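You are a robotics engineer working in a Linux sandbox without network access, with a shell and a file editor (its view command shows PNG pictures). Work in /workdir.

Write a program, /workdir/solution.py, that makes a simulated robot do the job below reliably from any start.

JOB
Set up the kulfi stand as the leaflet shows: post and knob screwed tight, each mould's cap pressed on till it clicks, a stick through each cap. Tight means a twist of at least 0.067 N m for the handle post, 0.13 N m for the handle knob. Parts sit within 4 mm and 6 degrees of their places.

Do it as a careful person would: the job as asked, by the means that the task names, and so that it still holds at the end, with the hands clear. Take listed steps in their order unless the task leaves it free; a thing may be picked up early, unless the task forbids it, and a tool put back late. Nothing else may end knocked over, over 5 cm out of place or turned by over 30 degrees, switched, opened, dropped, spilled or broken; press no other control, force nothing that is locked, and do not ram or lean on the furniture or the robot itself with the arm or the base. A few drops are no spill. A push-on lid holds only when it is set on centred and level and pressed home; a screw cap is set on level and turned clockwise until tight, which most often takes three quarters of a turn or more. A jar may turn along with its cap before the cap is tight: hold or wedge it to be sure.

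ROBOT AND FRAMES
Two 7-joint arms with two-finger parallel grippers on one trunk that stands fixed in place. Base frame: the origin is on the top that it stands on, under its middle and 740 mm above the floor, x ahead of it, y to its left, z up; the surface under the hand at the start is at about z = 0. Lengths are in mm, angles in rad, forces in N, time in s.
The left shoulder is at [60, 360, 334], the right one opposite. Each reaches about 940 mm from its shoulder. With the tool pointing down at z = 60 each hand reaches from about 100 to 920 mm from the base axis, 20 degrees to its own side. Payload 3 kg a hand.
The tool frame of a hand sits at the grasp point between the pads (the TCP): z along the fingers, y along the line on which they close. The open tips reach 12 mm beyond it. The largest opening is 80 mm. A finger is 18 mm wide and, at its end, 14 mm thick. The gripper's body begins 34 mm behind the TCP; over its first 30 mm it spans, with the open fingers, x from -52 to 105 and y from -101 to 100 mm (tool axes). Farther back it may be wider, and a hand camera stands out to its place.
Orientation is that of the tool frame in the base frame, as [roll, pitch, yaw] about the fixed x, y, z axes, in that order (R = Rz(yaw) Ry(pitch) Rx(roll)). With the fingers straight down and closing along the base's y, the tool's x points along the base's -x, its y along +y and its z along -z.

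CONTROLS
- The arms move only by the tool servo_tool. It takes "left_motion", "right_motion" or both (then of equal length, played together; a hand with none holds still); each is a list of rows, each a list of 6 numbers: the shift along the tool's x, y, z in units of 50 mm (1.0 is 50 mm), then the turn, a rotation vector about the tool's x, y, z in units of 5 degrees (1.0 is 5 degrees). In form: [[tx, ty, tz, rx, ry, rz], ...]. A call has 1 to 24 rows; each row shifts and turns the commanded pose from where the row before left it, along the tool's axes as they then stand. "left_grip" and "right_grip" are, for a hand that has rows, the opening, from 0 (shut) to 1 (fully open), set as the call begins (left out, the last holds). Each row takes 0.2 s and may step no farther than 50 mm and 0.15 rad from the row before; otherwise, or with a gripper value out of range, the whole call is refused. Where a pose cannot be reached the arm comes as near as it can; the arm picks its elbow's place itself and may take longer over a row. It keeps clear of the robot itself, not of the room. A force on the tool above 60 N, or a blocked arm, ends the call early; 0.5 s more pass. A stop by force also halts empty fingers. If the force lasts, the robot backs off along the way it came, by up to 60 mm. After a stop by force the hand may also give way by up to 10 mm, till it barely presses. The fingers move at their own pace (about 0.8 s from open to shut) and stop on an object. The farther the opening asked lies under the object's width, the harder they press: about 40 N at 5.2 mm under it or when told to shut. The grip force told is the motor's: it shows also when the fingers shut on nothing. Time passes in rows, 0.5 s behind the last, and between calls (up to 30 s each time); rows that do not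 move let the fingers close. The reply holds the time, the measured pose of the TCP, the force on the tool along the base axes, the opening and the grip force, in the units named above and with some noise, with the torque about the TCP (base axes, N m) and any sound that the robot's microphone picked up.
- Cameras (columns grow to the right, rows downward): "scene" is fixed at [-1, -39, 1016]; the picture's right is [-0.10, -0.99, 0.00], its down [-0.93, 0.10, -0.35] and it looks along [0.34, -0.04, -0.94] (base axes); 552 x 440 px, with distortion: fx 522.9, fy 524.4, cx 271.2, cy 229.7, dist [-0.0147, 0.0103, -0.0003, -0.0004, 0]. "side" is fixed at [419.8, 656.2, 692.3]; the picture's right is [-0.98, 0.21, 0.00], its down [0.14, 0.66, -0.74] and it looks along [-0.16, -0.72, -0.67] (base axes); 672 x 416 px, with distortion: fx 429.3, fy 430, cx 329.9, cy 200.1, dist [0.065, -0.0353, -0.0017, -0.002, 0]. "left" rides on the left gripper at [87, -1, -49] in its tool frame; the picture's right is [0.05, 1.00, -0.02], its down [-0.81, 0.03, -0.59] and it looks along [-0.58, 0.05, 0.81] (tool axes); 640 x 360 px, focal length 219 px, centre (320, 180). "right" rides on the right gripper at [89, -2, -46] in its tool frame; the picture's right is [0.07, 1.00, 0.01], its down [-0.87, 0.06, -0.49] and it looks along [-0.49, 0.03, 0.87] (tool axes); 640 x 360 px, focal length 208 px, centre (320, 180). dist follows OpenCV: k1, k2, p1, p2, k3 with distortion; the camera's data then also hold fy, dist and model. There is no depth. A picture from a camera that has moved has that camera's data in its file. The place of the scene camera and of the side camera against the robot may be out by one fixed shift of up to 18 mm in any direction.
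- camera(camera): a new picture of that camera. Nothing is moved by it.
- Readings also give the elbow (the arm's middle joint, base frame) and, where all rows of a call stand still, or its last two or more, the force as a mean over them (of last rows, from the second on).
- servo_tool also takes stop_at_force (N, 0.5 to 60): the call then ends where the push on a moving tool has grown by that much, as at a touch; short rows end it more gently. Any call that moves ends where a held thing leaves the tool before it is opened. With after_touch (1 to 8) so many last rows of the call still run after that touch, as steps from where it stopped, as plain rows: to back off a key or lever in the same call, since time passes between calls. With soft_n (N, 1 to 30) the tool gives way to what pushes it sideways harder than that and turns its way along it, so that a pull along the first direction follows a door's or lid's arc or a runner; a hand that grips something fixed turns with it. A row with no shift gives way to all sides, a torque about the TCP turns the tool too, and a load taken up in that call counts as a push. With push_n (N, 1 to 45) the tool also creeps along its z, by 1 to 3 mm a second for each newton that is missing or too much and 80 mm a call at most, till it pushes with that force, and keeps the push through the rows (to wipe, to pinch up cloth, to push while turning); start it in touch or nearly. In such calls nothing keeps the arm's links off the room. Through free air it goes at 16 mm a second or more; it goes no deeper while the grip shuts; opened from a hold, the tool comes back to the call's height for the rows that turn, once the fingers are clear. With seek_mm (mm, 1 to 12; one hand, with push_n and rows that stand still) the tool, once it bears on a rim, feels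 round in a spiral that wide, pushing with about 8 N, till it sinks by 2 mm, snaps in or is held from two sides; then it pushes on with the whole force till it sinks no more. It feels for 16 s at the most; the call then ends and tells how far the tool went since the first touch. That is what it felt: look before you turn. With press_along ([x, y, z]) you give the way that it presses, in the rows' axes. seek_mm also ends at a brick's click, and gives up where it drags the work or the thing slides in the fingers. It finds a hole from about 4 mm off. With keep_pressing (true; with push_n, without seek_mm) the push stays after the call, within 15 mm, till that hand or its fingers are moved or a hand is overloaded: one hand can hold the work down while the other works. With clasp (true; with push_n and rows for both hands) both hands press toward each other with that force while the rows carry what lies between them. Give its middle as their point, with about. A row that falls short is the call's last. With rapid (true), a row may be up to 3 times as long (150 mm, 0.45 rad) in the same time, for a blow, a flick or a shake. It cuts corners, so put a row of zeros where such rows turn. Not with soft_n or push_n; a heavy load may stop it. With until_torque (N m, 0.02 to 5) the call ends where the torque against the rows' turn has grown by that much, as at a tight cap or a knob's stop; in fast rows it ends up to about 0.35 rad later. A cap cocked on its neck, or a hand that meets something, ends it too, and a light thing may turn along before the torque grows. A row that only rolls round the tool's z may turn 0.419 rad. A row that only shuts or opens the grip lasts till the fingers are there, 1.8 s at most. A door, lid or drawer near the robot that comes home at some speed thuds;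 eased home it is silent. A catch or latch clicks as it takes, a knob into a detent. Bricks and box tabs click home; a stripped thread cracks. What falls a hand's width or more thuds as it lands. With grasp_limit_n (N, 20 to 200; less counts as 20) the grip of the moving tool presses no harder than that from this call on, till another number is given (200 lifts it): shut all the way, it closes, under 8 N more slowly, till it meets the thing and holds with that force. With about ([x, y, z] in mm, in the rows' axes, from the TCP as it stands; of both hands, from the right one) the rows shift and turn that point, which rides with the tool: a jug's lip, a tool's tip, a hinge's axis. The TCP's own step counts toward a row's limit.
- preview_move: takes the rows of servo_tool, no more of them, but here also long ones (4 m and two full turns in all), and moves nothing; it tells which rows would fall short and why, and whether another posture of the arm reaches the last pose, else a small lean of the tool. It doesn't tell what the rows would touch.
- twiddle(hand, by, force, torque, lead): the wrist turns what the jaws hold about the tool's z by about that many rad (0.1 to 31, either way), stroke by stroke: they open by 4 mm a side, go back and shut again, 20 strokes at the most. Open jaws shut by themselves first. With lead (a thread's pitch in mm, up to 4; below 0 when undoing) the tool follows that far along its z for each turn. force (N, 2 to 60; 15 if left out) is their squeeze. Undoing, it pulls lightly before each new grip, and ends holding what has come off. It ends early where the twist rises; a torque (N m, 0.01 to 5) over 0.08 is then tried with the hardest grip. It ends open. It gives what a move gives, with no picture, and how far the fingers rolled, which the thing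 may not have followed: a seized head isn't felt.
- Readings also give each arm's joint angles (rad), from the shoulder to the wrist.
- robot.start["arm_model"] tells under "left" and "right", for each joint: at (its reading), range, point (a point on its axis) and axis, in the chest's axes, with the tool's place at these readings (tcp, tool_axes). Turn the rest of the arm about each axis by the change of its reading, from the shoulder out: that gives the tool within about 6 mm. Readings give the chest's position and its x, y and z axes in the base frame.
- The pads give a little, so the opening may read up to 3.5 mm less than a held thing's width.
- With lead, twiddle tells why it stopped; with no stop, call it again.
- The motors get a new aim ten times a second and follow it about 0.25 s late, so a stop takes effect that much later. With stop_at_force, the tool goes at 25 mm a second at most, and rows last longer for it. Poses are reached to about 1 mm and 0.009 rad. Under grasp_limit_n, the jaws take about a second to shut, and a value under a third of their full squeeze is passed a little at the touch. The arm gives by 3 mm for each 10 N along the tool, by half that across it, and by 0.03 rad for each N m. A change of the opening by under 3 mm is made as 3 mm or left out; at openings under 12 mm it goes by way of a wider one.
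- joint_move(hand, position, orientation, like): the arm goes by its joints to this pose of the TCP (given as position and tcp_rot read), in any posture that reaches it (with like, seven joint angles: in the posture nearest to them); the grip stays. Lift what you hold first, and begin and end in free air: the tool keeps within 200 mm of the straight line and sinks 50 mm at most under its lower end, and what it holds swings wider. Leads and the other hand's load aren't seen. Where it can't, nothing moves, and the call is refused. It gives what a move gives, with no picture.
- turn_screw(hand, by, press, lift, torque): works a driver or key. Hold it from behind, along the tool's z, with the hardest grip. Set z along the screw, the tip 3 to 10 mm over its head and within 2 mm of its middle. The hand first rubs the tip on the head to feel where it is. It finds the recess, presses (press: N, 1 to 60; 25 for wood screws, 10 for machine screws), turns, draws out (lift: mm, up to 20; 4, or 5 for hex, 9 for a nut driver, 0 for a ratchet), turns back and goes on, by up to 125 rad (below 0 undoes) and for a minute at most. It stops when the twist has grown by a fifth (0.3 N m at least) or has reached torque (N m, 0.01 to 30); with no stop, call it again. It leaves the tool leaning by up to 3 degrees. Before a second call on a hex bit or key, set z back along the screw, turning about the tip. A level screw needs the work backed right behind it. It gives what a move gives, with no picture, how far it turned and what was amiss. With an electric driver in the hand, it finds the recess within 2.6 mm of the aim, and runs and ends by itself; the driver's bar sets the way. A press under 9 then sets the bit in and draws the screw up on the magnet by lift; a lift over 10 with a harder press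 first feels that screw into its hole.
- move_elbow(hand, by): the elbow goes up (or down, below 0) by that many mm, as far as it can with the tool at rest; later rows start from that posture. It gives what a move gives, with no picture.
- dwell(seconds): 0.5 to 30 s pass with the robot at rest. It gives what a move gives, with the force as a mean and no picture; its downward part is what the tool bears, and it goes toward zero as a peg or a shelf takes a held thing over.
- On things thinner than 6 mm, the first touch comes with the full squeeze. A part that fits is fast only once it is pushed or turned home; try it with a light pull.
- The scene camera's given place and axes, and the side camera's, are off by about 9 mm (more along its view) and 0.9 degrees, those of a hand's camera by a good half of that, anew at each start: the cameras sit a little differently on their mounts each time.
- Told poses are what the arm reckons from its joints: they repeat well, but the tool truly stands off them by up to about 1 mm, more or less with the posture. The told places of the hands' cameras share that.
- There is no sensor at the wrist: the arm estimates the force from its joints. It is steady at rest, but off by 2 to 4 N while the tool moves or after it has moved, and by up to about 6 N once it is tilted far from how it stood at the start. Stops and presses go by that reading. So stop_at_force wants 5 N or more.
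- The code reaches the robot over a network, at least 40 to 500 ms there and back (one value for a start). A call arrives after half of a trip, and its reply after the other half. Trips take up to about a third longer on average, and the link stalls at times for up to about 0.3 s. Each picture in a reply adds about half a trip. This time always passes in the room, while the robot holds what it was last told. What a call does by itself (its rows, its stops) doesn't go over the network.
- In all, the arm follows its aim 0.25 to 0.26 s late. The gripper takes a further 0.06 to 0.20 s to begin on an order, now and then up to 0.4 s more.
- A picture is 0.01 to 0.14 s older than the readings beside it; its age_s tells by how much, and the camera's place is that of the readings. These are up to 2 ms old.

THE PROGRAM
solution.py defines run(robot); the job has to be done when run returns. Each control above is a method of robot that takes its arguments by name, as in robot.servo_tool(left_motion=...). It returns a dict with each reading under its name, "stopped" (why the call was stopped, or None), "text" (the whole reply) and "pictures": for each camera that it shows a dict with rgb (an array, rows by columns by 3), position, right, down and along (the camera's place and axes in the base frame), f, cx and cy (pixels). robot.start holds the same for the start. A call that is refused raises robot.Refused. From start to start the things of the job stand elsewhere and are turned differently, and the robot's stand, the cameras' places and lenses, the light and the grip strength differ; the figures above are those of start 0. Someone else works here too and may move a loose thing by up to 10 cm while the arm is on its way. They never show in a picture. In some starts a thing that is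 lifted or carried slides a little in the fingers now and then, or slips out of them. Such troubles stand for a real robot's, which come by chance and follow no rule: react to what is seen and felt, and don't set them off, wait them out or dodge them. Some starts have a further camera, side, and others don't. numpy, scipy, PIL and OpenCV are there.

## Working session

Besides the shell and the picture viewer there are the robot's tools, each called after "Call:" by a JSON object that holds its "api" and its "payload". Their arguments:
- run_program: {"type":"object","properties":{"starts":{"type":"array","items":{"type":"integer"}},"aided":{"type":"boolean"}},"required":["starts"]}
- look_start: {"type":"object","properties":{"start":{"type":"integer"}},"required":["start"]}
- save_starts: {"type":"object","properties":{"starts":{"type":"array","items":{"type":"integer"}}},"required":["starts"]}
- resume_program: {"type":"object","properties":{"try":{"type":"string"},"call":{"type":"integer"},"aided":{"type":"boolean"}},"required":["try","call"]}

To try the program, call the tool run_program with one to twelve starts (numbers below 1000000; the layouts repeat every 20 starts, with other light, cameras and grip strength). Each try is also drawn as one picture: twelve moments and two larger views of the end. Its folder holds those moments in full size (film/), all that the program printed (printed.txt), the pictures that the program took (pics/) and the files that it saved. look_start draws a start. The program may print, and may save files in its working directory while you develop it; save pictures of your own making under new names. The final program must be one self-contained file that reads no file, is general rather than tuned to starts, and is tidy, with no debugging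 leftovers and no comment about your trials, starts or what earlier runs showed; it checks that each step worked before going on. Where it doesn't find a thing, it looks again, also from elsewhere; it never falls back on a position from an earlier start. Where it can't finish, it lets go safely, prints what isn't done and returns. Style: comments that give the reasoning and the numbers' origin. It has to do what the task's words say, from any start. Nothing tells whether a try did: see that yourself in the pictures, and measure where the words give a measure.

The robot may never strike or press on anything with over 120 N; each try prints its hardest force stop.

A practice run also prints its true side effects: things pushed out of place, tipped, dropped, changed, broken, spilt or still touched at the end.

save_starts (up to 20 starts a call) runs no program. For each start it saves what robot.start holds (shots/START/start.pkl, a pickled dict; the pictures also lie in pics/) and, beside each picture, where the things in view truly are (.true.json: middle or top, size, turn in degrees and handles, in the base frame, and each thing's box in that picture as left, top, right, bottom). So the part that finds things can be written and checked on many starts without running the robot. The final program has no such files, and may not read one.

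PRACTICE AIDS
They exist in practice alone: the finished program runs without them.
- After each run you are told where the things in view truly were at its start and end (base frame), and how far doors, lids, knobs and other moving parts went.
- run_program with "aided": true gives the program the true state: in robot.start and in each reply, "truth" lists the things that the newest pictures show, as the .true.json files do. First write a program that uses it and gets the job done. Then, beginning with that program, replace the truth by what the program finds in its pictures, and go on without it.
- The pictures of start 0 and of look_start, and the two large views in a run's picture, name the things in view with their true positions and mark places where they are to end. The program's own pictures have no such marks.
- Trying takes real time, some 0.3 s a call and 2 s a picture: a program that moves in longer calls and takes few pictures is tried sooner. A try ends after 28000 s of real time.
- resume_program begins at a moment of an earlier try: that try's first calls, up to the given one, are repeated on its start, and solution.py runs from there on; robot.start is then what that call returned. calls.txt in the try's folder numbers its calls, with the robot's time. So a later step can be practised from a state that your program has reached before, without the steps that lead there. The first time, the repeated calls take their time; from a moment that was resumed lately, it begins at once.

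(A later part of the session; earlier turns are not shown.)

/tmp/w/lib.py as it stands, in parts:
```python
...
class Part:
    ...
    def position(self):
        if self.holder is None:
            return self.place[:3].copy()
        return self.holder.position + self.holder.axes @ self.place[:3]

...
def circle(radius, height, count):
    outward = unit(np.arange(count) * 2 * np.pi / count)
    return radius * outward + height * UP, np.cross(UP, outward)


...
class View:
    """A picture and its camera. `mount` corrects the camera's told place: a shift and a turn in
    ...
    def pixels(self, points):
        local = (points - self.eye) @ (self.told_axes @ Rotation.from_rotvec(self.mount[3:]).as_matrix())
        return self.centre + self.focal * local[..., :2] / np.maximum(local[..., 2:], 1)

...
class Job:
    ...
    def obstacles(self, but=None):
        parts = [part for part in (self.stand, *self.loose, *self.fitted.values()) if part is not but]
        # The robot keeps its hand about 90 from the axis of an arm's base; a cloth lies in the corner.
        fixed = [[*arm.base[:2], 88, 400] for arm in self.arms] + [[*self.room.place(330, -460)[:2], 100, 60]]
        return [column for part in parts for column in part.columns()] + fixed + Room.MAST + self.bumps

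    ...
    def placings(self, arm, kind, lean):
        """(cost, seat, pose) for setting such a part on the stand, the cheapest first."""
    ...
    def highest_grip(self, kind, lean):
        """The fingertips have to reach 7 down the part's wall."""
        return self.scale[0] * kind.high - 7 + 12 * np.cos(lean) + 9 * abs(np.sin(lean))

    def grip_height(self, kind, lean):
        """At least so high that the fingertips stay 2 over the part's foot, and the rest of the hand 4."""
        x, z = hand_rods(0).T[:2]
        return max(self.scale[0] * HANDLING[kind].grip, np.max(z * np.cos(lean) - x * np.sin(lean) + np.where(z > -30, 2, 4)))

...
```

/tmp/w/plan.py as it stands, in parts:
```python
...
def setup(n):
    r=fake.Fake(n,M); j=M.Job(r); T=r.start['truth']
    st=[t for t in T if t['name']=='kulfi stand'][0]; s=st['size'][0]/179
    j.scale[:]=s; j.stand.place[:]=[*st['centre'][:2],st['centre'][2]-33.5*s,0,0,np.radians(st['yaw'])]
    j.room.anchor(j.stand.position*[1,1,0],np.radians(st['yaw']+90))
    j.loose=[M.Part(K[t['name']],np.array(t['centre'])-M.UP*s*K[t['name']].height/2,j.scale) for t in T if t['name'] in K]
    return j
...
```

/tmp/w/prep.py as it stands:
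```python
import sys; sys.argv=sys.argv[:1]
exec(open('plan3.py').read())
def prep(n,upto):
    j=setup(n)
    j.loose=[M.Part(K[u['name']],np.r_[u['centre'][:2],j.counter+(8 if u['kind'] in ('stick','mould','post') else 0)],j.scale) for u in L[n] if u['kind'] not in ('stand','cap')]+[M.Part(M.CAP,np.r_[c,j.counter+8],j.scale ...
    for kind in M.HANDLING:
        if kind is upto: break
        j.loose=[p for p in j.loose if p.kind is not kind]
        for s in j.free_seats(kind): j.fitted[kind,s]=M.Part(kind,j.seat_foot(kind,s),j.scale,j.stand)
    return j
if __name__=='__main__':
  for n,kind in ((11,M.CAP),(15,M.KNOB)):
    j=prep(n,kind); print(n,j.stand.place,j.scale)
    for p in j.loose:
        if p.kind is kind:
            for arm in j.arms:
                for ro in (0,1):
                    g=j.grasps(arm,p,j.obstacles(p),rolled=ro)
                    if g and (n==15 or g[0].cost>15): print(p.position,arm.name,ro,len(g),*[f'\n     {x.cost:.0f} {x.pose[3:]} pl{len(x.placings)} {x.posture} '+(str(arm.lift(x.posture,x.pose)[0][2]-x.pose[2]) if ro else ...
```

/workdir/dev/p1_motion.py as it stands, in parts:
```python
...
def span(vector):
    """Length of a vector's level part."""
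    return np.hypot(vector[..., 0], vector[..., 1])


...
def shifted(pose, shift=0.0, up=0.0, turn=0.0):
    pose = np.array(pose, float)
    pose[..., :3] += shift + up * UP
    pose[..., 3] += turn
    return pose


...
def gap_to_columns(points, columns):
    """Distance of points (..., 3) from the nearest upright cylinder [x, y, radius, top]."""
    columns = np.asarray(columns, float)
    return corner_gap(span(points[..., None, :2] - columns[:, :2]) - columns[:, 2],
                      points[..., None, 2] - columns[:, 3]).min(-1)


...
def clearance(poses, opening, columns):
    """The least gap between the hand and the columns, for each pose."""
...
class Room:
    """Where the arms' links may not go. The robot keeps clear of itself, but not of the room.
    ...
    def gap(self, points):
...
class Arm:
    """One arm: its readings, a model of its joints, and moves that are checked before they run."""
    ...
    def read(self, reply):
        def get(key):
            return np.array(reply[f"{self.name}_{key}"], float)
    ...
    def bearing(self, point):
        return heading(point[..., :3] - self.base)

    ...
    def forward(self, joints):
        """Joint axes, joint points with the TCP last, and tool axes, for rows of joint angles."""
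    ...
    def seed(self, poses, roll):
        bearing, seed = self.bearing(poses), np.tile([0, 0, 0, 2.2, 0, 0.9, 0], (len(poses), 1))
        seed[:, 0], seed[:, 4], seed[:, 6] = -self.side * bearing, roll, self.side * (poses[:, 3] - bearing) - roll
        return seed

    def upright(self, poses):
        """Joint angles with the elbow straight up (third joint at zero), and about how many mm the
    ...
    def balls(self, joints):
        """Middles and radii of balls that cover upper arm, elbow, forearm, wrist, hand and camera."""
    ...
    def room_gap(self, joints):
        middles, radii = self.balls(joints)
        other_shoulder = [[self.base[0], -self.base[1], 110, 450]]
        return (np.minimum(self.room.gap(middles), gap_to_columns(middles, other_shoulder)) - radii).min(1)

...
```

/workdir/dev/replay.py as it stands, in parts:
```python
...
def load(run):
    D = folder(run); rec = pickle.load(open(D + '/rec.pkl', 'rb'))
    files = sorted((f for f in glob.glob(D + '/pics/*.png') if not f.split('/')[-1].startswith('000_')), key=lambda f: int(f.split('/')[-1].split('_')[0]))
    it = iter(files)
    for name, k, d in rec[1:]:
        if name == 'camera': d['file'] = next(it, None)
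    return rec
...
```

```bash
cd /workdir/dev && cat replay.py calls.py; cat /tmp/w/plan.py; ls /workdir /workdir/tries 2>/dev/null | head -60; nproc; free -g
```

```text
"""Feeds a recorded run's replies back to a program, or lists its pictures."""
import pickle, glob, numpy as np, cv2, types, importlib.util
def folder(run): return sorted(glob.glob(f'/workdir/runs/*{run}'))[-1]
def load(run):
    D = folder(run); rec = pickle.load(open(D + '/rec.pkl', 'rb'))
    files = sorted((f for f in glob.glob(D + '/pics/*.png') if not f.split('/')[-1].startswith('000_')), key=lambda f: int(f.split('/')[-1].split('_')[0]))
    it = iter(files)
    for name, k, d in rec[1:]:
        if name == 'camera': d['file'] = next(it, None)
    return rec
def fill(d):
    if 'file' in d: return dict(d, pictures={c: dict(p, rgb=cv2.imread(d['file'])[..., ::-1].copy()) for c, p in d['pictures'].items()})
    return d
class Stop(BaseException): pass
class Replay:
    class Refused(Exception): pass
    def __init__(s, run, until=1e9): s.rec = load(run); s.start = s.rec[0][2]; s.i = 0; s.n = 0; s.until = until
    def __getattr__(s, name):
        def call(**k):
            if s.n >= s.until: raise Stop()
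            s.i += 1; nm, kk, d = s.rec[s.i]; assert nm == name, (s.i, nm, name)
            if isinstance(d, str): raise s.Refused(d)
            s.n += 1
            return fill(d)
        return call
def module(run):
    src = open(folder(run) + '/solution.py').read().split("\n_HOOKS = ")[0]; M = types.ModuleType('old'); exec(compile(src, 'old', 'exec'), M.__dict__); return M
def state(run, until):
    M = module(run); j = M.Job(Replay(run, until))
    try: j.assemble()
    except Stop: pass
    return M, j
def views(M, run, a, b, mounts):
    """Views of calls a..b, made by module M."""
    rec = load(run); r = types.SimpleNamespace(start=rec[0][2]); arms = {h: M.Arm(r, h, M.Room()) for h in ('left', 'right')}; out = []; n = 0
    for name, k, d in rec[1:]:
        if isinstance(d, str): continue
        n += 1
        for h, arm in arms.items():
            if h + '_joint angles' in d: arm.read(d)
        if name == 'camera' and a <= n <= b and k['camera'] in arms:
            arm = arms[k['camera']]; arm.mount = mounts[arm.name]; r.camera = lambda camera, d=d: fill(d)
            v = arm.view(); v.n = n; v.truth = d.get('truth'); v.pose = arm.pose; v.arm = arm.name; out.append(v)
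    return out
import sys; sys.path.insert(0,'/workdir/dev')
import numpy as np, replay
np.set_printoptions(precision=2,suppress=True,linewidth=250)
run,a,b=sys.argv[1],int(sys.argv[2]),int(sys.argv[3]); n=0
for name,k,d in replay.load(run)[1:]:
    if isinstance(d,str): continue
    n+=1
    if a<=n<=b:
        h=k.get('hand') or k.get('camera') or ('left' if 'left_motion' in k else 'right')
        if name=='camera': print(n,'camera',d['file'].split('/')[-1])
        elif name=='preview_move': print(n,'preview',d['text'][-150:].replace('\n',' ') if 'short' in d['text'] else '')
        else: print(n,name[:5],h[0],len(k.get(h+'_motion',[])),*[f'{x[-4:]}={v:.2f}' for x,v in k.items() if isinstance(v,(int,float))],'p',d[h+'_position'],'F',d[h+'_ft_force'],'o',d[h+'_opening'],d[h+'_finger_force'],*(['q',np.array(d[h+'_joint angles'])] if len(sys.argv)>4 else []),'STOP' if d['stopped'] else '',d.get('heard',''))
import sys, time; sys.path.insert(0,'/workdir/dev')
import numpy as np, lib as M, fake
np.set_printoptions(precision=2, suppress=True, linewidth=200)
K={'kulfi mould':M.MOULD,'kulfi stick':M.STICK,'handle post':M.POST,'handle knob':M.KNOB,'kulfi mould cap':M.CAP}
def setup(n):
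    r=fake.Fake(n,M); j=M.Job(r); T=r.start['truth']
    st=[t for t in T if t['name']=='kulfi stand'][0]; s=st['size'][0]/179
    j.scale[:]=s; j.stand.place[:]=[*st['centre'][:2],st['centre'][2]-33.5*s,0,0,np.radians(st['yaw'])]
    j.room.anchor(j.stand.position*[1,1,0],np.radians(st['yaw']+90))
    j.loose=[M.Part(K[t['name']],np.array(t['centre'])-M.UP*s*K[t['name']].height/2,j.scale) for t in T if t['name'] in K]
    return j
if __name__=='__main__':
  for n in map(int,sys.argv[1:]):
    j=setup(n)
    for kind in (M.POST,M.KNOB):
        ps=[p for p in j.loose if p.kind is kind]
        if not ps: print(n,kind.name,'not in truth'); continue
        p=ps[0]; t=time.time()
        try:
            j.use(j.left); j.look(j.left,p.position); r=j.choose_grasp(j.left,p,[j.left.view()])
        except M.Trouble as e: r=e
        print(n,kind.name,p.position,'r',round(M.span(p.position-j.left.base)),r,round(time.time()-t,1))
        j.loose.remove(p); j.fitted[kind,0]=M.Part(kind,j.seat_foot(kind,0),j.scale,j.stand)
/workdir:
dev
pics
runs
shots
solution.py
start0
v
2
               total        used        free      shared  buff/cache   available
Mem:               3           0           3           0           0           3
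Swap:              0           0           0
```

```bash
cd /workdir/dev && cat fake.py; grep -v "^ " /workdir/runs/035_start66/log.txt | cut -c1-260 | head -30; cat /tmp/w/why.py
```

```text
"""Kinematic stand-in for the robot, to check routes offline."""
import pickle, json, glob, numpy as np
from scipy.spatial.transform import Rotation as Ro
class Fake:
    class Refused(Exception): pass
    def __init__(s, n, M):
        s.start = pickle.load(open(f'/workdir/shots/{n}/start.pkl', 'rb')); s.M = M
        s.start['truth'] = json.load(open(f'/workdir/shots/{n}/pics/000_scene.true.json'))['things']
        s.d = dict(s.start); s.a = {h: M.Arm(s, h, M.Room()) for h in ('left', 'right')}
    def camera(s, camera): return s.start
    def preview_move(s, **k): return {}
    def joint_move(s, hand, position, orientation, like):
        s.d[hand + '_joint angles'] = like; s.d[hand + '_position'] = position; s.d[hand + '_tcp_rot'] = orientation; s.a[hand].read(s.d); return s.d
    def servo_tool(s, **k):
        for h, a in s.a.items():
            for r in k.get(h + '_motion', []):
                r = np.array(r); assert np.linalg.norm(r[:3]) <= 1 and np.linalg.norm(r[3:]) * np.radians(5) <= 0.15, r
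                s.d[h + '_position'] = a.position + a.axes @ r[:3] * 50
                s.d[h + '_tcp_rot'] = Ro.from_matrix(a.axes @ Ro.from_rotvec(np.radians(5 * r[3:])).as_matrix()).as_euler('xyz')
                a.read(s.d); s.d[h + '_joint angles'] = a.solve(a.joints[None], a.pose[None])[0][0]; a.read(s.d)
        return s.d
[0 0s] > find_stand
[7 19s] < find_stand = [280.  167.   -5.    0.    0.    0.7] [0.94] err[-5.   3.   4.5] room 10
[7 19s] > calibrate right
[40 68s] < calibrate right = [-3.29  8.17 -5.49  0.23 -0.56  0.66] [285.08 163.65 -10.11   0.     0.     0.68] 0.940 err[ 0.1 -0.4 -0.6]
[40 68s] > calibrate left
[74 126s] < calibrate left = [-3.01  0.81  3.24 -0.58  0.27  0.31] [284.59 163.4   -9.87   0.     0.     0.68] 0.938 err[-0.4 -0.6 -0.5]
[74 126s] > add post
[85 142s] < survey left [344.92 432.3   42.5 ] = 3 post (188,349,-2:0.73) | mould (341,520,-2:0.99) (409,332,-2:0.99) (319,412,-2:0.98) (245,451,-2:0.98) (351,321,-2:0.97) (406,223,-9:0.79)
[85 142s] < choose_part post = (left,post[187.95 348.58  -2.38])
[96 159s] < survey left [187.95 348.58  37.94] = 3 post (188,349,-3:0.93) | knob (92,465,-9:0.57) | mould (341,520,-2:0.99) (319,411,-2:0.99) (409,332,-2:0.99) (351,321,-2:0.99) (244,451,-2:0.98) (406,223,-9:0.79)
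[96 159s] < nearest post [187.95 348.58  -2.38] = [187.84 348.52  -2.56   0.     0.     0.  ] 0.93 err[-0.2 -0.5 -0.2]
[97 159s]    robot says no left [187.84 348.52  59.32  -0.74   1.  ]  row 12 (row 12: the arm would meet the robot's body; short by 18.0 mm and 0.0 rad; no clear posture reaches the last pose from here; it does with the
[98 159s]    robot says no left [187.84 348.52  59.32   0.7    1.  ]  row 12 (row 12: the arm would meet the robot's body; short by 20.0 mm and 0.0 rad; no clear posture reaches the last pose from here; it does with the
[98 159s] !! TROUBLE the left hand can't get at a post in choose_grasp
[98 159s] > recover
[100 166s] < way_out [ 0.43 -0.7  -0.36  2.66 -0.13  1.7   0.2 ] .. 170.32 = left 2
[102 169s] < swing [ 0.45 -0.12  0.    2.57  0.    1.19  0.  ] = True [ 0.46 -0.12 -0.01  2.57  0.    1.19  0.  ]
[102 169s] > add post
[102 169s] < choose_part post = (left,post[187.84 348.52  -2.56])
[113 184s] < survey left [187.84 348.52  37.75] = 3 post (188,348,-2:0.93) | knob (92,465,-10:0.59) | mould (341,520,-2:0.99) (319,411,-2:0.99) (409,332,-2:0.99) (351,321,-2:0.98) (244,451,-2:0.96) (406,223,-9:0.79)
[113 184s] < nearest post [187.84 348.52  -2.56] = [187.73 348.44  -2.39   0.     0.     0.  ] 0.93 err[-0.3 -0.6 -0.1]
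[114 184s]    robot says no left [187.73 348.44  59.49  -0.74   1.  ]  row 12 (row 12: the arm would meet the robot's body; short by 18.0 mm and 0.0 rad; no clear posture reaches the last pose from here; it does with the
[115 184s]    robot says no left [187.73 348.44  59.49   0.7    1.  ]  row 12 (row 12: the arm would meet the robot's body; short by 20.0 mm and 0.0 rad; no clear posture reaches the last pose from here; it does with the
[116 184s]    robot says no left [187.73 348.44  59.49   0.43   1.  ]  row 11 (row 11: the arm would meet the robot's body; short by 4.0 mm and 0.0 rad; no clear posture reaches the last pose from here; it does with the 
[116 184s] !! TROUBLE the left hand can't get at a post in choose_grasp
[116 184s] > recover
[118 191s] < way_out [ 0.43 -0.7  -0.36  2.66 -0.13  1.7   0.21] .. 170.32 = left 2
[120 194s] < swing [ 0.45 -0.12  0.    2.57  0.    1.19  0.  ] = True [ 0.45 -0.12 -0.    2.57 -0.    1.19  0.01]
[120 194s] > add post
[120 194s] < choose_part post = (left,post[187.73 348.44  -2.39])
def why_follow(arm,way):
    q=arm.joints[None]; m=min(0,arm.room_gap(q)[0]-3)
    for k,p in enumerate(way):
        q,re=arm.solve(q,p[None])
        if not re[0] or arm.to_limit(q)[0]<0 or arm.room_gap(q)[0]<m:
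            c,r=arm.balls(q); b=np.argmin(arm.room.gap(c)[0]-r)
            return f'fails {k}/{len(way)} {p.round(2)} q{q[0].round(2)} gap{arm.room_gap(q)[0]:.0f} ball{b}{c[0,b].round()}'
    return 'follow ok'
```

```bash
cd /tmp/w && python3 - <<'E'
import pickle, numpy as np
np.set_printoptions(precision=0,suppress=True,linewidth=200)
L=pickle.load(open('/workdir/dev/layouts.pkl','rb')); C=pickle.load(open('/workdir/dev/caps.pkl','rb'))
for n in range(20):
    d={}
    for u in L[n]: d.setdefault(u['kind'],[]).append(np.array(u['centre'][:2]))
    f=lambda p: f'({p[0]:.0f},{p[1]:.0f})'
    near=lambda ps,b: min(np.hypot(*(p-b)) for p in ps)
    print(n,'stand',f(d['stand'][0]),'post',f(d['post'][0]),round(near(d['post'],[60,360])),'knob',f(d['knob'][0]) if 'knob' in d else None,round(near(d['knob'],[60,360])) if 'knob' in d else '', 'mould min',round(near(d['mould'],[60,360])),'stick min',round(near(d['stick'],[60,-360])),'caps',len(C[n]),sorted(round(np.hypot(*(c-[60,-360]))) for c in C[n])[:3])
E
```

```text
0 stand (300,-29) post (253,177) 266 knob (98,233) 133 mould min 262 stick min 422 caps 6 [137, 196, 249]
1 stand (318,-63) post (246,183) 257 knob (122,139) 230 mould min 317 stick min 384 caps 6 [166, 201, 257]
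2 stand (286,14) post (198,257) 172 knob (167,233) 166 mould min 229 stick min 398 caps 6 [148, 206, 283]
3 stand (285,-160) post (247,43) 368 knob (287,156) 305 mould min 322 stick min 380 caps 5 [174, 189, 274]
4 stand (285,110) post (206,325) 150 knob (167,301) 122 mould min 263 stick min 408 caps 6 [169, 258, 262]
5 stand (312,-74) post (227,147) 271 knob (239,248) 211 mould min 295 stick min 403 caps 6 [160, 182, 274]
6 stand (285,164) post (188,349) 128 knob (92,466) 111 mould min 206 stick min 444 caps 6 [269, 279, 315]
7 stand (319,-58) post (251,126) 302 knob (97,147) 216 mould min 323 stick min 411 caps 6 [198, 206, 250]
8 stand (247,-119) post (129,87) 282 knob (34,106) 255 mould min 173 stick min 383 caps 6 [163, 215, 278]
9 stand (266,68) post (234,313) 180 knob (285,292) 235 mould min 267 stick min 341 caps 6 [147, 216, 265]
10 stand (321,37) post (259,258) 224 knob (220,331) 163 mould min 330 stick min 385 caps 6 [169, 198, 244]
11 stand (297,95) post (240,310) 187 knob (246,348) 186 mould min 272 stick min 369 caps 6 [131, 202, 262]
12 stand (338,-106) post (229,94) 315 knob (136,123) 249 mould min 259 stick min 466 caps 6 [219, 225, 274]
13 stand (286,90) post (226,310) 173 knob (199,414) 149 mould min 285 stick min 360 caps 6 [199, 222, 289]
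14 stand (303,-41) post (204,162) 245 knob (27,177) 186 mould min 219 stick min 426 caps 6 [165, 175, 177]
15 stand (275,-72) post (119,84) 282 knob (-26,73) 300 mould min 146 stick min 471 caps 6 [166, 230, 370]
16 stand (318,122) post (241,338) 182 knob (207,400) 152 mould min 304 stick min 426 caps 6 [189, 311, 313]
17 stand (293,-3) post (207,230) 196 knob (163,235) 162 mould min 262 stick min 397 caps 6 [209, 224, 244]
18 stand (290,86) post (242,280) 199 knob (277,408) 222 mould min 292 stick min 385 caps 6 [196, 205, 253]
19 stand (328,28) post (282,253) 246 knob (171,251) 156 mould min 342 stick min 407 caps 6 [148, 196, 259]
```

```bash
cd /tmp/w && cat > e6.py <<'E'
exec(open('prep.py').read().split("if __name__")[0])
j=prep(6,M.POST); p=[p for p in j.loose if p.kind is M.POST][0]; cols=j.obstacles(p)
for arm in j.arms:
    for lean in M.LEANS:
        point=p.position+j.grip_height(M.POST,lean)*M.UP
        turns=np.radians(np.arange(-210,211,7.5)); poses=np.array([[*point,arm.bearing(point)+t,lean] for t in turns])
        q,s=arm.upright(poses); s2=arm.upright(M.shifted(poses,up=28))[1]; g=M.clearance(poses,28,cols)
        print(arm.name,lean,'ik',(s>0).sum(),'ik+28',((s>0)&(s2>0)).sum(),'clear',(g>0).sum(),'all',((s>0)&(s2>0)&(g>0)).sum(), 'placings',len(j.placings(arm,M.POST,lean)))
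arm=j.right; poses=np.array([[*point,y,l] for l in (0,0.3,0.6) for y in (0,0.5,1)]); q,s=arm.upright(poses)
c,r=arm.balls(q); print(np.c_[poses[:,3:],q,s,arm.room_gap(q)]); print((M.gap_to_columns(c,[[60,360,110,450]])-r).round())
E
python3 e6.py
```

```text
left -0.45 ik 0 ik+28 0 clear 17 all 0 placings 9
left -0.3 ik 0 ik+28 0 clear 6 all 0 placings 6
left -0.15 ik 0 ik+28 0 clear 0 all 0 placings 0
left 0.0 ik 0 ik+28 0 clear 0 all 0 placings 0
left 0.1 ik 0 ik+28 0 clear 0 all 0 placings 0
left 0.2 ik 0 ik+28 0 clear 0 all 0 placings 8
left 0.3 ik 0 ik+28 0 clear 0 all 0 placings 13
left 0.45 ik 0 ik+28 0 clear 0 all 0 placings 17
left 0.6 ik 0 ik+28 0 clear 0 all 0 placings 19
left 0.7 ik 0 ik+28 0 clear 0 all 0 placings 21
left 0.8 ik 0 ik+28 0 clear 11 all 0 placings 22
left 0.9 ik 7 ik+28 1 clear 9 all 0 placings 23
left 1.0 ik 15 ik+28 13 clear 7 all 6 placings 24
right -0.45 ik 0 ik+28 0 clear 9 all 0 placings 13
right -0.3 ik 0 ik+28 0 clear 3 all 0 placings 30
right -0.15 ik 0 ik+28 0 clear 0 all 0 placings 32
right 0.0 ik 0 ik+28 0 clear 0 all 0 placings 33
right 0.1 ik 0 ik+28 0 clear 0 all 0 placings 34
right 0.2 ik 0 ik+28 0 clear 0 all 0 placings 35
right 0.3 ik 0 ik+28 0 clear 0 all 0 placings 36
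right 0.45 ik 0 ik+28 0 clear 0 all 0 placings 27
right 0.6 ik 0 ik+28 0 clear 0 all 0 placings 18
right 0.7 ik 0 ik+28 0 clear 2 all 0 placings 12
right 0.8 ik 0 ik+28 0 clear 10 all 0 placings 11
right 0.9 ik 0 ik+28 0 clear 9 all 0 placings 12
right 1.0 ik 0 ik+28 0 clear 8 all 0 placings 11
[[   0.      0.      1.39    0.88    0.      1.44    0.      0.81    1.39 -110.7   -95.7 ]
 [   0.5     0.      1.39    0.88    0.      1.44    0.      0.81    0.89  -77.73  -62.73]
 [   1.      0.      1.39    0.88    0.      1.44    0.      0.81    0.39  -87.36  -72.36]
 [   0.      0.3     1.33    0.93    0.      1.35    0.36    0.97    1.11  -87.2   -72.2 ]
 [   0.5     0.3     1.34    1.02    0.      1.16    0.24    1.18    0.72  -71.42  -56.42]
 [   1.      0.3     1.37    1.1     0.      0.99    0.11    1.33    0.32  -91.37  -76.37]
 [   0.      0.6     1.26    1.03    0.      1.19    0.62    1.2     0.95  -57.52  -42.52]
 [   0.5     0.6     1.27    1.45    0.      0.4     0.41    1.74    0.75 -500.    -34.66]
 [   1.      0.6     1.34    1.27    0.      0.68    0.18    1.76    0.31 -500.    -65.26]]
[[468. 408. 353. 287. 253.  35. -63. 183. 105. -32. -27.  -3.   8. -95.]
 [468. 409. 353. 287. 253.  35. -63. 183. 105. -32. -27. -38.  34. -62.]
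 [468. 409. 353. 287. 253.  35. -63. 183. 105. -32. -27. -72.  50. -17.]
 [466. 405. 348. 292. 247.  67. -45. 187. 113.  39.  13.  14.  24. -72.]
 [461. 396. 333. 282. 237.  58. -56. 178. 101.  32.   8. -19.  46. -53.]
 [456. 388. 320. 271. 230.  39. -76. 170.  87.  13.  -4. -56.  57. -21.]
 [463. 400. 338. 298. 240. 102.   5. 192. 126. 104.  50.  31.  39. -42.]
 [448. 375. 304. 288. 230. 101.  -3. 197. 118.  91.  40.  -3.  58. -34.]
 [450. 378. 306. 271. 224.  59. -54. 176.  92.  41.   5. -65.  64.  -6.]]
```

```bash
cd /tmp/w && cat > e15.py <<'E'
exec(open('prep.py').read().split("if __name__")[0])
j=prep(15,M.KNOB); p=[p for p in j.loose if p.kind is M.KNOB][0]; cols=j.obstacles(p)
print(p.position,[ (q.kind.name,q.position.round()) for q in j.loose if M.span(q.position-p.position)<220])
yaws=np.radians(np.arange(-180,180,10))
for lean in (-0.6,)+M.LEANS:
    point=p.position+j.grip_height(M.KNOB,lean)*M.UP
    poses=np.array([[*point,y,lean] for y in yaws]); g=M.clearance(poses,43,cols); g2=M.clearance(poses,43,M.Room.MAST)
    print(lean,round(j.grip_height(M.KNOB,lean),1),round(j.highest_grip(M.KNOB,lean),1),[(round(np.degrees(y)),round(a),round(b)) for y,a,b in zip(yaws,g,g2) if b>-3])
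E
python3 e15.py; cd /workdir; ls runs/035_start55/pics | head -60 | tr '\n' ' '; grep -n "nearest knob" runs/035_start55/log.txt | head -3 | cut -c1-100
```

```text
[-26.    73.    -9.56] [('mould', array([170., 168.,  -2.])), ('knob', array([-26.,  73., -10.]))]
-0.6 20.4 29.4 [(-100, 2, 2), (-90, 8, 8), (-80, 12, 12), (-70, 15, 15), (-60, 2, 2)]
-0.45 20.4 29.1 [(-110, -3, -3), (-100, 3, 3), (-90, 9, 9), (-80, 9, 9), (-70, 7, 7)]
-0.3 20.4 28.5 [(-110, -1, -1), (-100, 0, 0), (-90, 2, 2), (-80, 0, 0), (-70, -2, -2)]
-0.15 20.4 27.6 []
0.0 20.4 26.4 []
0.1 20.4 27.2 []
0.2 20.4 27.9 []
0.3 20.4 28.5 []
0.45 20.4 29.1 []
0.6 20.4 29.4 []
0.7 20.4 29.4 []
0.8 20.4 29.2 [(80, 2, 2), (90, 6, 6), (100, 4, 4), (110, 3, 3), (120, 3, 3)]
0.9 20.4 28.9 [(80, 1, 1), (90, 7, 7), (100, 11, 11), (110, 13, 13), (120, 9, 9)]
1.0 25.1 28.4 [(80, 1, 1), (90, 7, 7), (100, 11, 11), (110, 14, 14), (120, 9, 9), (130, 0, 0)]
000_left.json 000_left.png 000_right.json 000_right.png 000_scene.json 000_scene.png 000_side.json 000_side.png 003_left.json 003_left.png 008_left.json 008_left.png 014_right.json 014_right.png 019_right.json 019_right.png 023_right.json 023_right.png 026_right.json 026_right.png 030_right.json 030_right.png 034_right.json 034_right.png 038_right.json 038_right.png 041_right.json 041_right.png 046_right.json 046_right.png 056_left.json 056_left.png 061_left.json 061_left.png 064_left.json 064_left.png 068_left.json 068_left.png 071_left.json 071_left.png 075_left.json 075_left.png 080_left.json 080_left.png 086_left.json 086_left.png 089_left.json 089_left.png 094_left.json 094_left.png 097_left.json 097_left.png 100_left.json 100_left.png 104_left.json 104_left.png 108_left.json 108_left.png 112_left.json 112_left.png 46:[276 412s] < nearest knob [-25.89  72.78  -9.74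] = [-25.89  72.78  -9.74   0.     0.     0.  ] 0.
59:[298 475s] < nearest knob [-25.89  72.78  -9.74] = [-25.89  72.78  -9.74   0.     0.     0.  ] 0.
85:[321 508s] < nearest knob [-25.89  72.78  -9.74] = [-25.15  72.14 -11.51   0.     0.     0.  ] 0.
```

```bash
cd /tmp/w && cat >> e15.py <<'E'
arm=j.left
poses=np.array([[*(p.position+(20+up)*M.UP),np.radians(y),l] for l in (-0.45,-0.6) for y in (-90,-80,-70) for up in (0,30,100)]); q,s=arm.upright(poses)
c,r=arm.balls(q); print(np.c_[poses[:,2:],q,s,arm.room_gap(q)]); print((j.room.gap(c)-r).round()); print(arm.limits.T)
E
python3 e15.py | tail -40; cd /workdir; python3 dev/calls.py 035_start55 264 277 | grep camera
```

```text
0.9 20.4 28.9 [(80, 1, 1), (90, 7, 7), (100, 11, 11), (110, 13, 13), (120, 9, 9)]
1.0 25.1 28.4 [(80, 1, 1), (90, 7, 7), (100, 11, 11), (110, 14, 14), (120, 9, 9), (130, 0, 0)]
[[  10.44   -1.57   -0.45    2.04    0.66    0.      3.01    0.24   -0.95    0.28 -138.42    0.92]
 [  40.44   -1.57   -0.45    2.05    0.49    0.      3.08    0.27   -0.86    0.26 -109.67   31.91]
 [ 110.44   -1.57   -0.45    1.72   -0.1     0.      2.87   -2.44    0.1     2.57 -222.96   -5.08]
 [  10.44   -1.4    -0.45    1.85    0.3     0.      2.76   -2.6     0.38    3.05 -365.72    0.72]
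 [  40.44   -1.4    -0.45    1.82    0.18    0.      2.8    -2.52    0.31    2.93 -329.57   -9.96]
 [ 110.44   -1.4    -0.45    1.71   -0.13    0.      2.93   -2.13    0.16    2.41 -175.42    6.83]
 [  10.44   -1.22   -0.45    1.86    0.3     0.      2.76   -2.4     0.39    3.02 -358.41   -8.8 ]
 [  40.44   -1.22   -0.45    1.82    0.17    0.      2.82   -2.3     0.34    2.88 -315.69  -17.69]
 [ 110.44   -1.22   -0.45    1.73   -0.16    0.      2.97   -1.86    0.22    2.33 -152.35   16.3 ]
 [  10.44   -1.57   -0.6     1.91    0.29    0.      2.84   -2.8     0.59    3.13 -391.56   33.08]
 [  40.44   -1.57   -0.6     1.89    0.16    0.      2.87   -2.76    0.5     3.07 -372.56   38.7 ]
 [ 110.44   -1.57   -0.6     1.81   -0.15    0.      2.93   -2.61    0.26    2.82 -297.25   25.  ]
 [  10.44   -1.4    -0.6     1.93    0.29    0.      2.83   -2.59    0.58    3.12 -388.6    29.55]
 [  40.44   -1.4    -0.6     1.91    0.16    0.      2.87   -2.54    0.51    3.03 -360.88   29.51]
 [ 110.44   -1.4    -0.6     1.81   -0.17    0.      2.96   -2.31    0.31    2.68 -256.67   21.1 ]
 [  10.44   -1.22   -0.6     1.95    0.29    0.      2.82   -2.38    0.58    3.11 -384.41   16.43]
 [  40.44   -1.22   -0.6     1.93    0.16    0.      2.87   -2.31    0.52    3.   -350.66   16.43]
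 [ 110.44   -1.22   -0.6     1.84   -0.18    0.      2.99   -2.03    0.38    2.6  -230.79   20.84]]
[[236. 193. 151.  74.  65. 168. 142.   1.  51. 102.  55.  26.  34. 109.]
 [252. 221. 191. 110. 104. 175. 154.  32.  71. 103.  62.  33.  34. 109.]
 [244. 185. 113. 111.  62.  95.  -5. 125. 145. 105.  62.  52.  52. 127.]
 [268. 212. 150. 145. 152.  37.   1.  69.  43. 101.  54.  35.  21. 111.]
 [259. 201. 132. 176. 118.  55. -10. 106.  73. 101.  62.  44.  21. 111.]
 [243. 183. 113. 106.  59. 112.   7. 120. 157. 101.  61.  62.  43. 125.]
 [268. 212. 150. 146. 152.  46.  -9.  69.  44.  99.  52.  43.   8. 112.]
 [259. 201. 131. 175. 117.  65. -18. 107.  75.  98.  61.  52.   8. 112.]
 [242. 181. 114. 101.  57. 121.  16. 119. 163.  96.  59.  71.  34. 120.]
 [268. 211. 149. 152. 154.  50.  46.  69.  53. 134.  71.  33.  42. 111.]
 [258. 200. 130. 173. 118.  62.  39. 108.  81. 134.  77.  41.  42. 111.]
 [242. 180. 113. 102.  59.  95.  25. 123. 154. 135.  79.  56.  56. 122.]
 [268. 212. 150. 153. 157.  57.  39.  67.  50. 133.  71.  42.  30. 114.]
 [258. 200. 130. 174. 120.  70.  30. 106.  79. 132.  76.  49.  30. 114.]
 [241. 178. 114.  99.  58. 110.  21. 121. 160. 131.  78.  67.  46. 124.]
 [269. 212. 151. 153. 160.  62.  30.  64.  48. 130.  67.  49.  16. 114.]
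 [258. 201. 131. 175. 122.  77.  21. 104.  78. 129.  73.  56.  16. 114.]
 [240. 177. 114.  96.  57. 120.  21. 122. 163. 126.  76.  76.  36. 121.]]
[[-2.86 -1.73 -2.86  0.1  -2.86 -0.58 -3.65]
 [ 2.86  1.73  2.86  3.04  2.86  3.12  2.08]]
268 camera 303_left.png
272 camera 307_left.png
276 camera 312_left.png
```

```bash
cd /tmp/w && cat > balls.py <<'E'
exec(open('prep.py').read().split("if __name__")[0])
import cv2
out=[]
for n in (0,3):
  j=setup(n)
  for cam in ('side','scene'):
    P=j.robot.start['pictures'].get(cam)
    if P is None: continue
    v=M.View(P,np.zeros(6)); im=cv2.resize(P['rgb'][...,::-1],None,fx=1.3,fy=1.3)
    for arm in j.arms:
        c,r=arm.balls(arm.joints[None])
        for k,(m,rr) in enumerate(zip(c[0],r)):
            px=v.pixels(m)*1.3; R=rr*v.focal/np.linalg.norm(m-v.eye)*1.3
            if np.abs(px).max()<3000 and 3<=k<=10: cv2.circle(im,tuple(px.astype(int).tolist()),int(R),(0,0,255),1); cv2.putText(im,str(k),tuple(px.astype(int).tolist()),0,0.5,(255,0,0),1)
    out.append(cv2.copyMakeBorder(im,0,600-im.shape[0],0,880-im.shape[1],0))
cv2.imwrite('/workdir/v/balls.png',np.hstack(out[:2]))
E
python3 balls.py
```

```text
(no output)
```

View /workdir/v/balls.png

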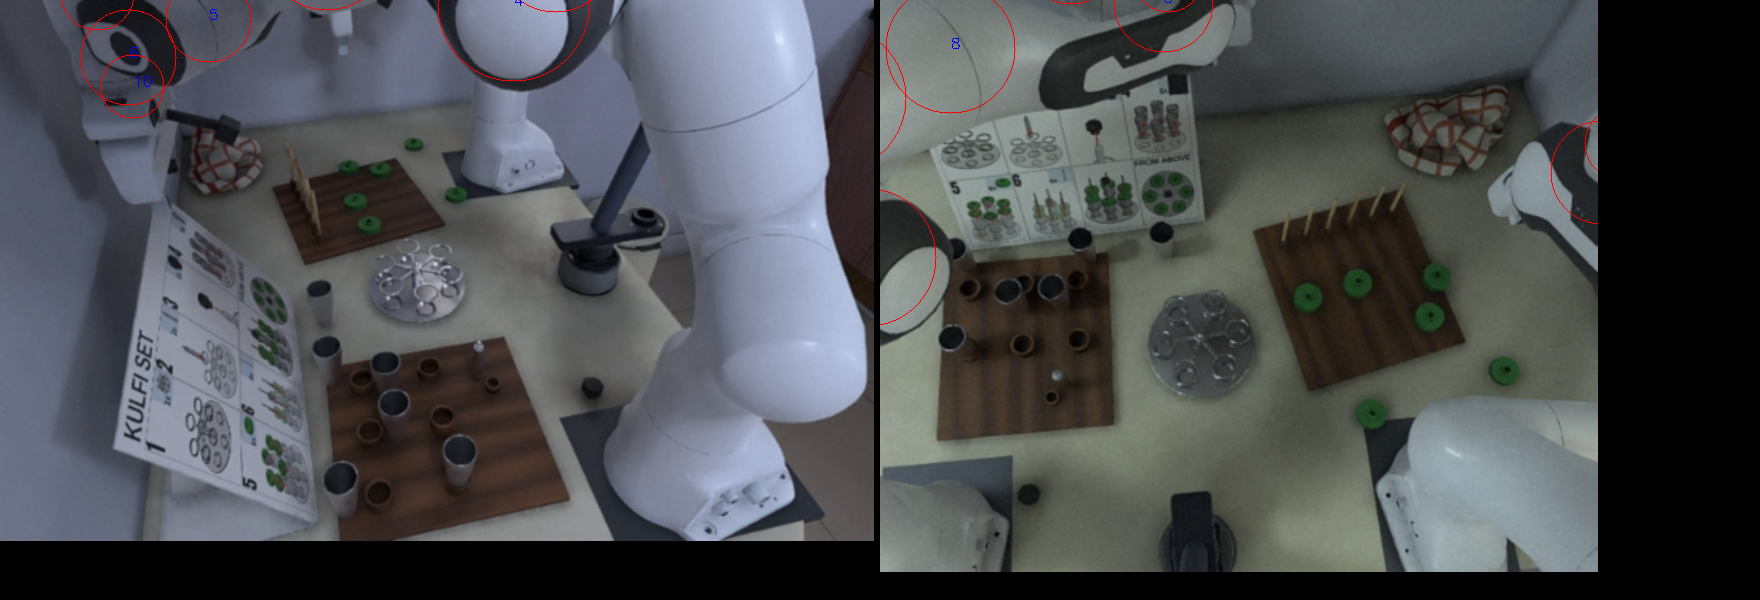

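```bash
cd /tmp/w && cat > ref.py <<'E'
import sys; sys.path.insert(0,'/workdir/dev')
import numpy as np, replay, types, lib as M
np.set_printoptions(precision=2,suppress=True,linewidth=220)
for run in sys.argv[1:]:
    rec=replay.load(run); r=types.SimpleNamespace(start=rec[0][2]); A={h:M.Arm(r,h,M.Room()) for h in ('left','right')}; n=0; seen=0
    for h,a in A.items():
        q=a.seed(np.array([[400,0,0,0,0.]]),0); print(h,a.forward(q)[0][0,5],a.bearing(np.array([400,0,0])))
    def B(a,q):
        c,rr=a.balls(q[None]); c=c[0]; ax,p,_=a.forward(q[None])
        return np.r_[c,[p[0,1]+80*ax[0,1],p[0,1]-80*ax[0,1],p[0,1]-150*M.UP]],np.r_[rr,55,55,60]
    last=None
    for name,k,d in rec[1:]:
        if name=='joint_move':
            a=A[k['hand']]; o=A['left' if a.name=='right' else 'right']; q=np.array(k['like'])
            c,ra=B(a,q); e,rb=B(o,o.joints); D=M.cdist(c,e)-ra[:,None]-rb
            pole=np.hypot(c[:,0]+(c[:,2]-100)/4,c[:,1])-25-ra; ms=M.gap_to_columns(c,M.Room.MAST)-ra; own=(M.span(c-a.base)-ra)[5:14]
            s=f"{n} {a.name} {q} other {D.min():.0f} {np.unravel_index(D.argmin(),D.shape)[0]},{np.unravel_index(D.argmin(),D.shape)[1]} pole {pole.min():.0f} b{pole.argmin()} mast {ms.min():.0f} b{ms.argmin()} own {own.min():.0f} b{own.argmin()+5} z{c[own.argmin()+5,2]:.0f}"
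            if isinstance(d,str): print('ok ',last); print('NO ',s,'\n     ',d[:200])
            last=s
        if isinstance(d,str): continue
        n+=1
        for h,a in A.items():
            if h+'_joint angles' in d: a.read(d)
E
python3 ref.py 035_start55 035_start43 | cut -c1-220
```

```text
left [ 0.73  0.69 -0.  ] -0.8139618212362083
right [-0.73  0.69 -0.  ] 0.8139618212362083
ok  303 right [ 1.35  0.13 -0.07  2.17  0.05  1.08  0.08] other 69 11,15 pole 165 b6 mast 172 b13 own 152 b7 z668
NO  304 right [ 1.57  0.11 -0.11  2.18  0.08  0.96  0.11] other 9 11,15 pole 92 b6 mast 121 b13 own 143 b7 z673 
      it found no way there; nothing moved
ok  306 right [ 0.9   0.19  0.    2.16  0.    1.3  -0.  ] other 190 9,12 pole 235 b14 mast 231 b11 own 169 b7 z658
NO  310 right [1.83 0.26 0.   2.   0.2  1.13 0.54] other 51 9,1 pole 19 b8 mast 104 b12 own 187 b7 z654 
      it found no way there; nothing moved
ok  310 right [1.83 0.26 0.   2.   0.2  1.13 0.54] other 51 9,1 pole 19 b8 mast 104 b12 own 187 b7 z654
NO  311 right [1.83 0.26 0.   2.   0.2  1.13 0.54] other 51 9,1 pole 19 b8 mast 104 b12 own 187 b7 z654 
      it found no way there; nothing moved
ok  311 right [1.83 0.26 0.   2.   0.2  1.13 0.54] other 51 9,1 pole 19 b8 mast 104 b12 own 187 b7 z654
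NO  312 right [1.83 0.26 0.   2.   0.2  1.13 0.54] other 51 9,1 pole 19 b8 mast 104 b12 own 187 b7 z654 
      it found no way there; nothing moved
ok  312 right [1.83 0.26 0.   2.   0.2  1.13 0.54] other 51 9,1 pole 19 b8 mast 104 b12 own 187 b7 z654
NO  313 right [1.83 0.26 0.   2.   0.2  1.13 0.54] other 51 9,1 pole 19 b8 mast 104 b12 own 187 b7 z654 
      it found no way there; nothing moved
ok  313 right [1.83 0.26 0.   2.   0.2  1.13 0.54] other 51 9,1 pole 19 b8 mast 104 b12 own 187 b7 z654
NO  316 right [ 1.77  0.27  0.    2.01 -0.    1.41 -0.  ] other 36 9,15 pole 21 b13 mast 74 b13 own 192 b7 z649 
      it found no way there; nothing moved
ok  316 right [ 1.77  0.27  0.    2.01 -0.    1.41 -0.  ] other 36 9,15 pole 21 b13 mast 74 b13 own 192 b7 z649
NO  317 right [ 1.77  0.27  0.    2.01 -0.    1.41 -0.  ] other 36 9,15 pole 21 b13 mast 74 b13 own 192 b7 z649 
      it found no way there; nothing moved
ok  317 right [ 1.77  0.27  0.    2.01 -0.    1.41 -0.  ] other 36 9,15 pole 21 b13 mast 74 b13 own 192 b7 z649
NO  318 right [ 1.77  0.27  0.    2.01 -0.    1.41 -0.  ] other 36 9,15 pole 21 b13 mast 74 b13 own 192 b7 z649 
      it found no way there; nothing moved
ok  318 right [ 1.77  0.27  0.    2.01 -0.    1.41 -0.  ] other 36 9,15 pole 21 b13 mast 74 b13 own 192 b7 z649
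NO  323 right [1.61 0.07 0.   2.25 0.   1.12 0.  ] other 38 10,15 pole 24 b6 mast 79 b13 own 133 b7 z674 
      it found no way there; nothing moved
ok  329 right [ 2.27 -0.12 -0.59  1.82  0.17  0.87 -0.59] other 71 12,8 pole 65 b6 mast 274 b16 own 50 b7 z731
NO  330 right [ 2.41  0.13 -0.53  1.84  0.18  1.11 -0.72] other 26 12,1 pole 30 b6 mast 230 b13 own 129 b7 z699 
      it found no way there; nothing moved
ok  428 right [ 1.44  0.13 -0.    2.21 -0.1   1.14 -0.34] other 58 9,15 pole 93 b6 mast 92 b11 own 150 b7 z666
NO  429 right [ 1.66  0.12 -0.01  2.19  0.    1.12 -0.28] other 22 10,15 pole 26 b6 mast 81 b11 own 149 b7 z669 
      it found no way there; nothing moved
ok  504 right [ 1.47  0.08 -0.    2.28  0.01  1.   -0.82] other 52 10,15 pole 69 b11 mast 73 b11 own 137 b7 z669
NO  505 right [ 1.67  0.14 -0.    2.19  0.02  1.11 -0.87] other 24 12,15 pole 21 b6 mast 57 b11 own 153 b7 z666 
      it found no way there; nothing moved
left [ 0.73  0.69 -0.  ] -0.8136763376755825
right [-0.73  0.69 -0.  ] 0.8139536669572506
ok  257 left [ 1.1  -0.39  0.    2.91 -0.93  1.06 -0.71] other 256 9,14 pole 149 b9 mast 166 b9 own -11 b7 z670
NO  277 left [ 1.22  0.72  0.    1.34 -0.14  1.87 -0.18] other 25 5,14 pole 139 b3 mast 244 b12 own 287 b7 z571 
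      it found no way there; nothing moved
```

```bash
cd /workdir; grep -n -E "ROLLED|swing|REFUSED|TROUBLE" runs/035_start43/log.txt | sed 's/  */ /g' | cut -c1-230 | head -14; python3 - <<'E'
import sys; sys.path.insert(0,'/workdir/dev')
import numpy as np, replay
np.set_printoptions(precision=2,suppress=True,linewidth=220)
rec=replay.load('035_start43'); L=[(k,d) for n,k,d in rec[1:] if n=='joint_move']
for k,d in L[-7:]: print(k['hand'],np.array(k['like']),np.array(k['position']), d if isinstance(d,str) else (np.array(d[k['hand']+'_joint angles']), d[k['hand']+'_position'], d['clock']))
E
```

```text
44:[277 464s] REFUSED joint_move it found no way there; nothing moved
181:[793 1282s] < swing [ 0. -0.11 0. 2.53 0. 0.72 -2.25] = True [ 0.01 -0.11 -0. 2.53 -0.01 0.72 -2.24]
231:[943 1501s] !! TROUBLE the hand met something beside a cap in take
240:[968 1540s] !! TROUBLE the hand met something beside a cap in take
249:[989 1571s] !! TROUBLE the hand met something beside a cap in take
256:[1004 1590s] < choose_grasp right cap[ 192.08 -600.65 -4.75] (V,V,V) = [ 192.5 -600.63 13.57 1.48 0.9 ] ROLLED [ 1.26 1.16 -0.82 2.94 2.51 0.13 -3.44]
257:[1012 1623s] < swing [ 1.26 1.16 -0.82 2.94 2.51 0.13 -3.44] = False [ 0.54 0. -0.54 2.54 1.08 0.51 -2.22]
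258:[1012 1623s] !! TROUBLE the right arm can't roll its forearm there in take
260:[1012 1623s] REFUSED servo_tool row 1 steps farther than a row can; nothing moved
262:[1012 1623s] REFUSED servo_tool row 1 steps farther than a row can; nothing moved
264:[1012 1623s] REFUSED servo_tool row 1 steps farther than a row can; nothing moved
266:[1012 1623s] REFUSED servo_tool row 1 steps farther than a row can; nothing moved
268:[1012 1623s] REFUSED servo_tool row 1 steps farther than a row can; nothing moved
270:[1012 1623s] REFUSED servo_tool row 1 steps farther than a row can; nothing moved
right [-1.26 -0.54  0.    2.87  0.    1.11 -0.  ] [ 142.5 -614.7  219.1] (array([-1.25, -0.54, -0.01,  2.87, -0.01,  1.11,  0.01]), [142.6, -614.7, 219.0], 1581.3)
right [-1.15 -0.6   0.    2.89  0.01  0.85 -1.33] [ 192.  -651.5  243. ] (array([-1.11, -0.6 , -0.04,  2.89, -0.02,  0.85, -1.3 ]), [192.0, -651.6, 243.0], 1587.5)
right [-0.7  -0.14  0.    2.57 -0.3   1.21 -0.38] [ 287.5 -612.7  203.7] (array([-0.69, -0.14, -0.  ,  2.57, -0.3 ,  1.21, -0.37]), [287.7, -612.7, 203.8], 1607.5)
right [ 0.91 -0.08 -0.23  2.54  0.27  0.67 -2.24] [404.86 -59.48 205.56] (array([ 0.9 , -0.08, -0.22,  2.54,  0.28,  0.67, -2.25]), [404.8, -59.2, 205.6], 1617.7)
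right [ 0.91 -0.05 -0.46  2.54  0.54  0.62 -2.24] [ 466.56 -130.91  197.77] (array([ 0.79, -0.05, -0.34,  2.54,  0.56,  0.62, -2.24]), [466.6, -131.5, 198.2], 1619.3)
right [ 0.92 -0.02 -0.69  2.54  0.81  0.56 -2.23] [ 515.74 -223.93  190.82] (array([ 0.67, -0.02, -0.44,  2.54,  0.83,  0.57, -2.24]), [515.9, -223.9, 190.5], 1620.8)
right [ 0.92  0.01 -0.92  2.54  1.08  0.51 -2.22] [ 542.33 -335.2   185.61] (array([ 0.54,  0.  , -0.54,  2.54,  1.08,  0.51, -2.22]), [542.2, -335.6, 185.9], 1622.6)
```

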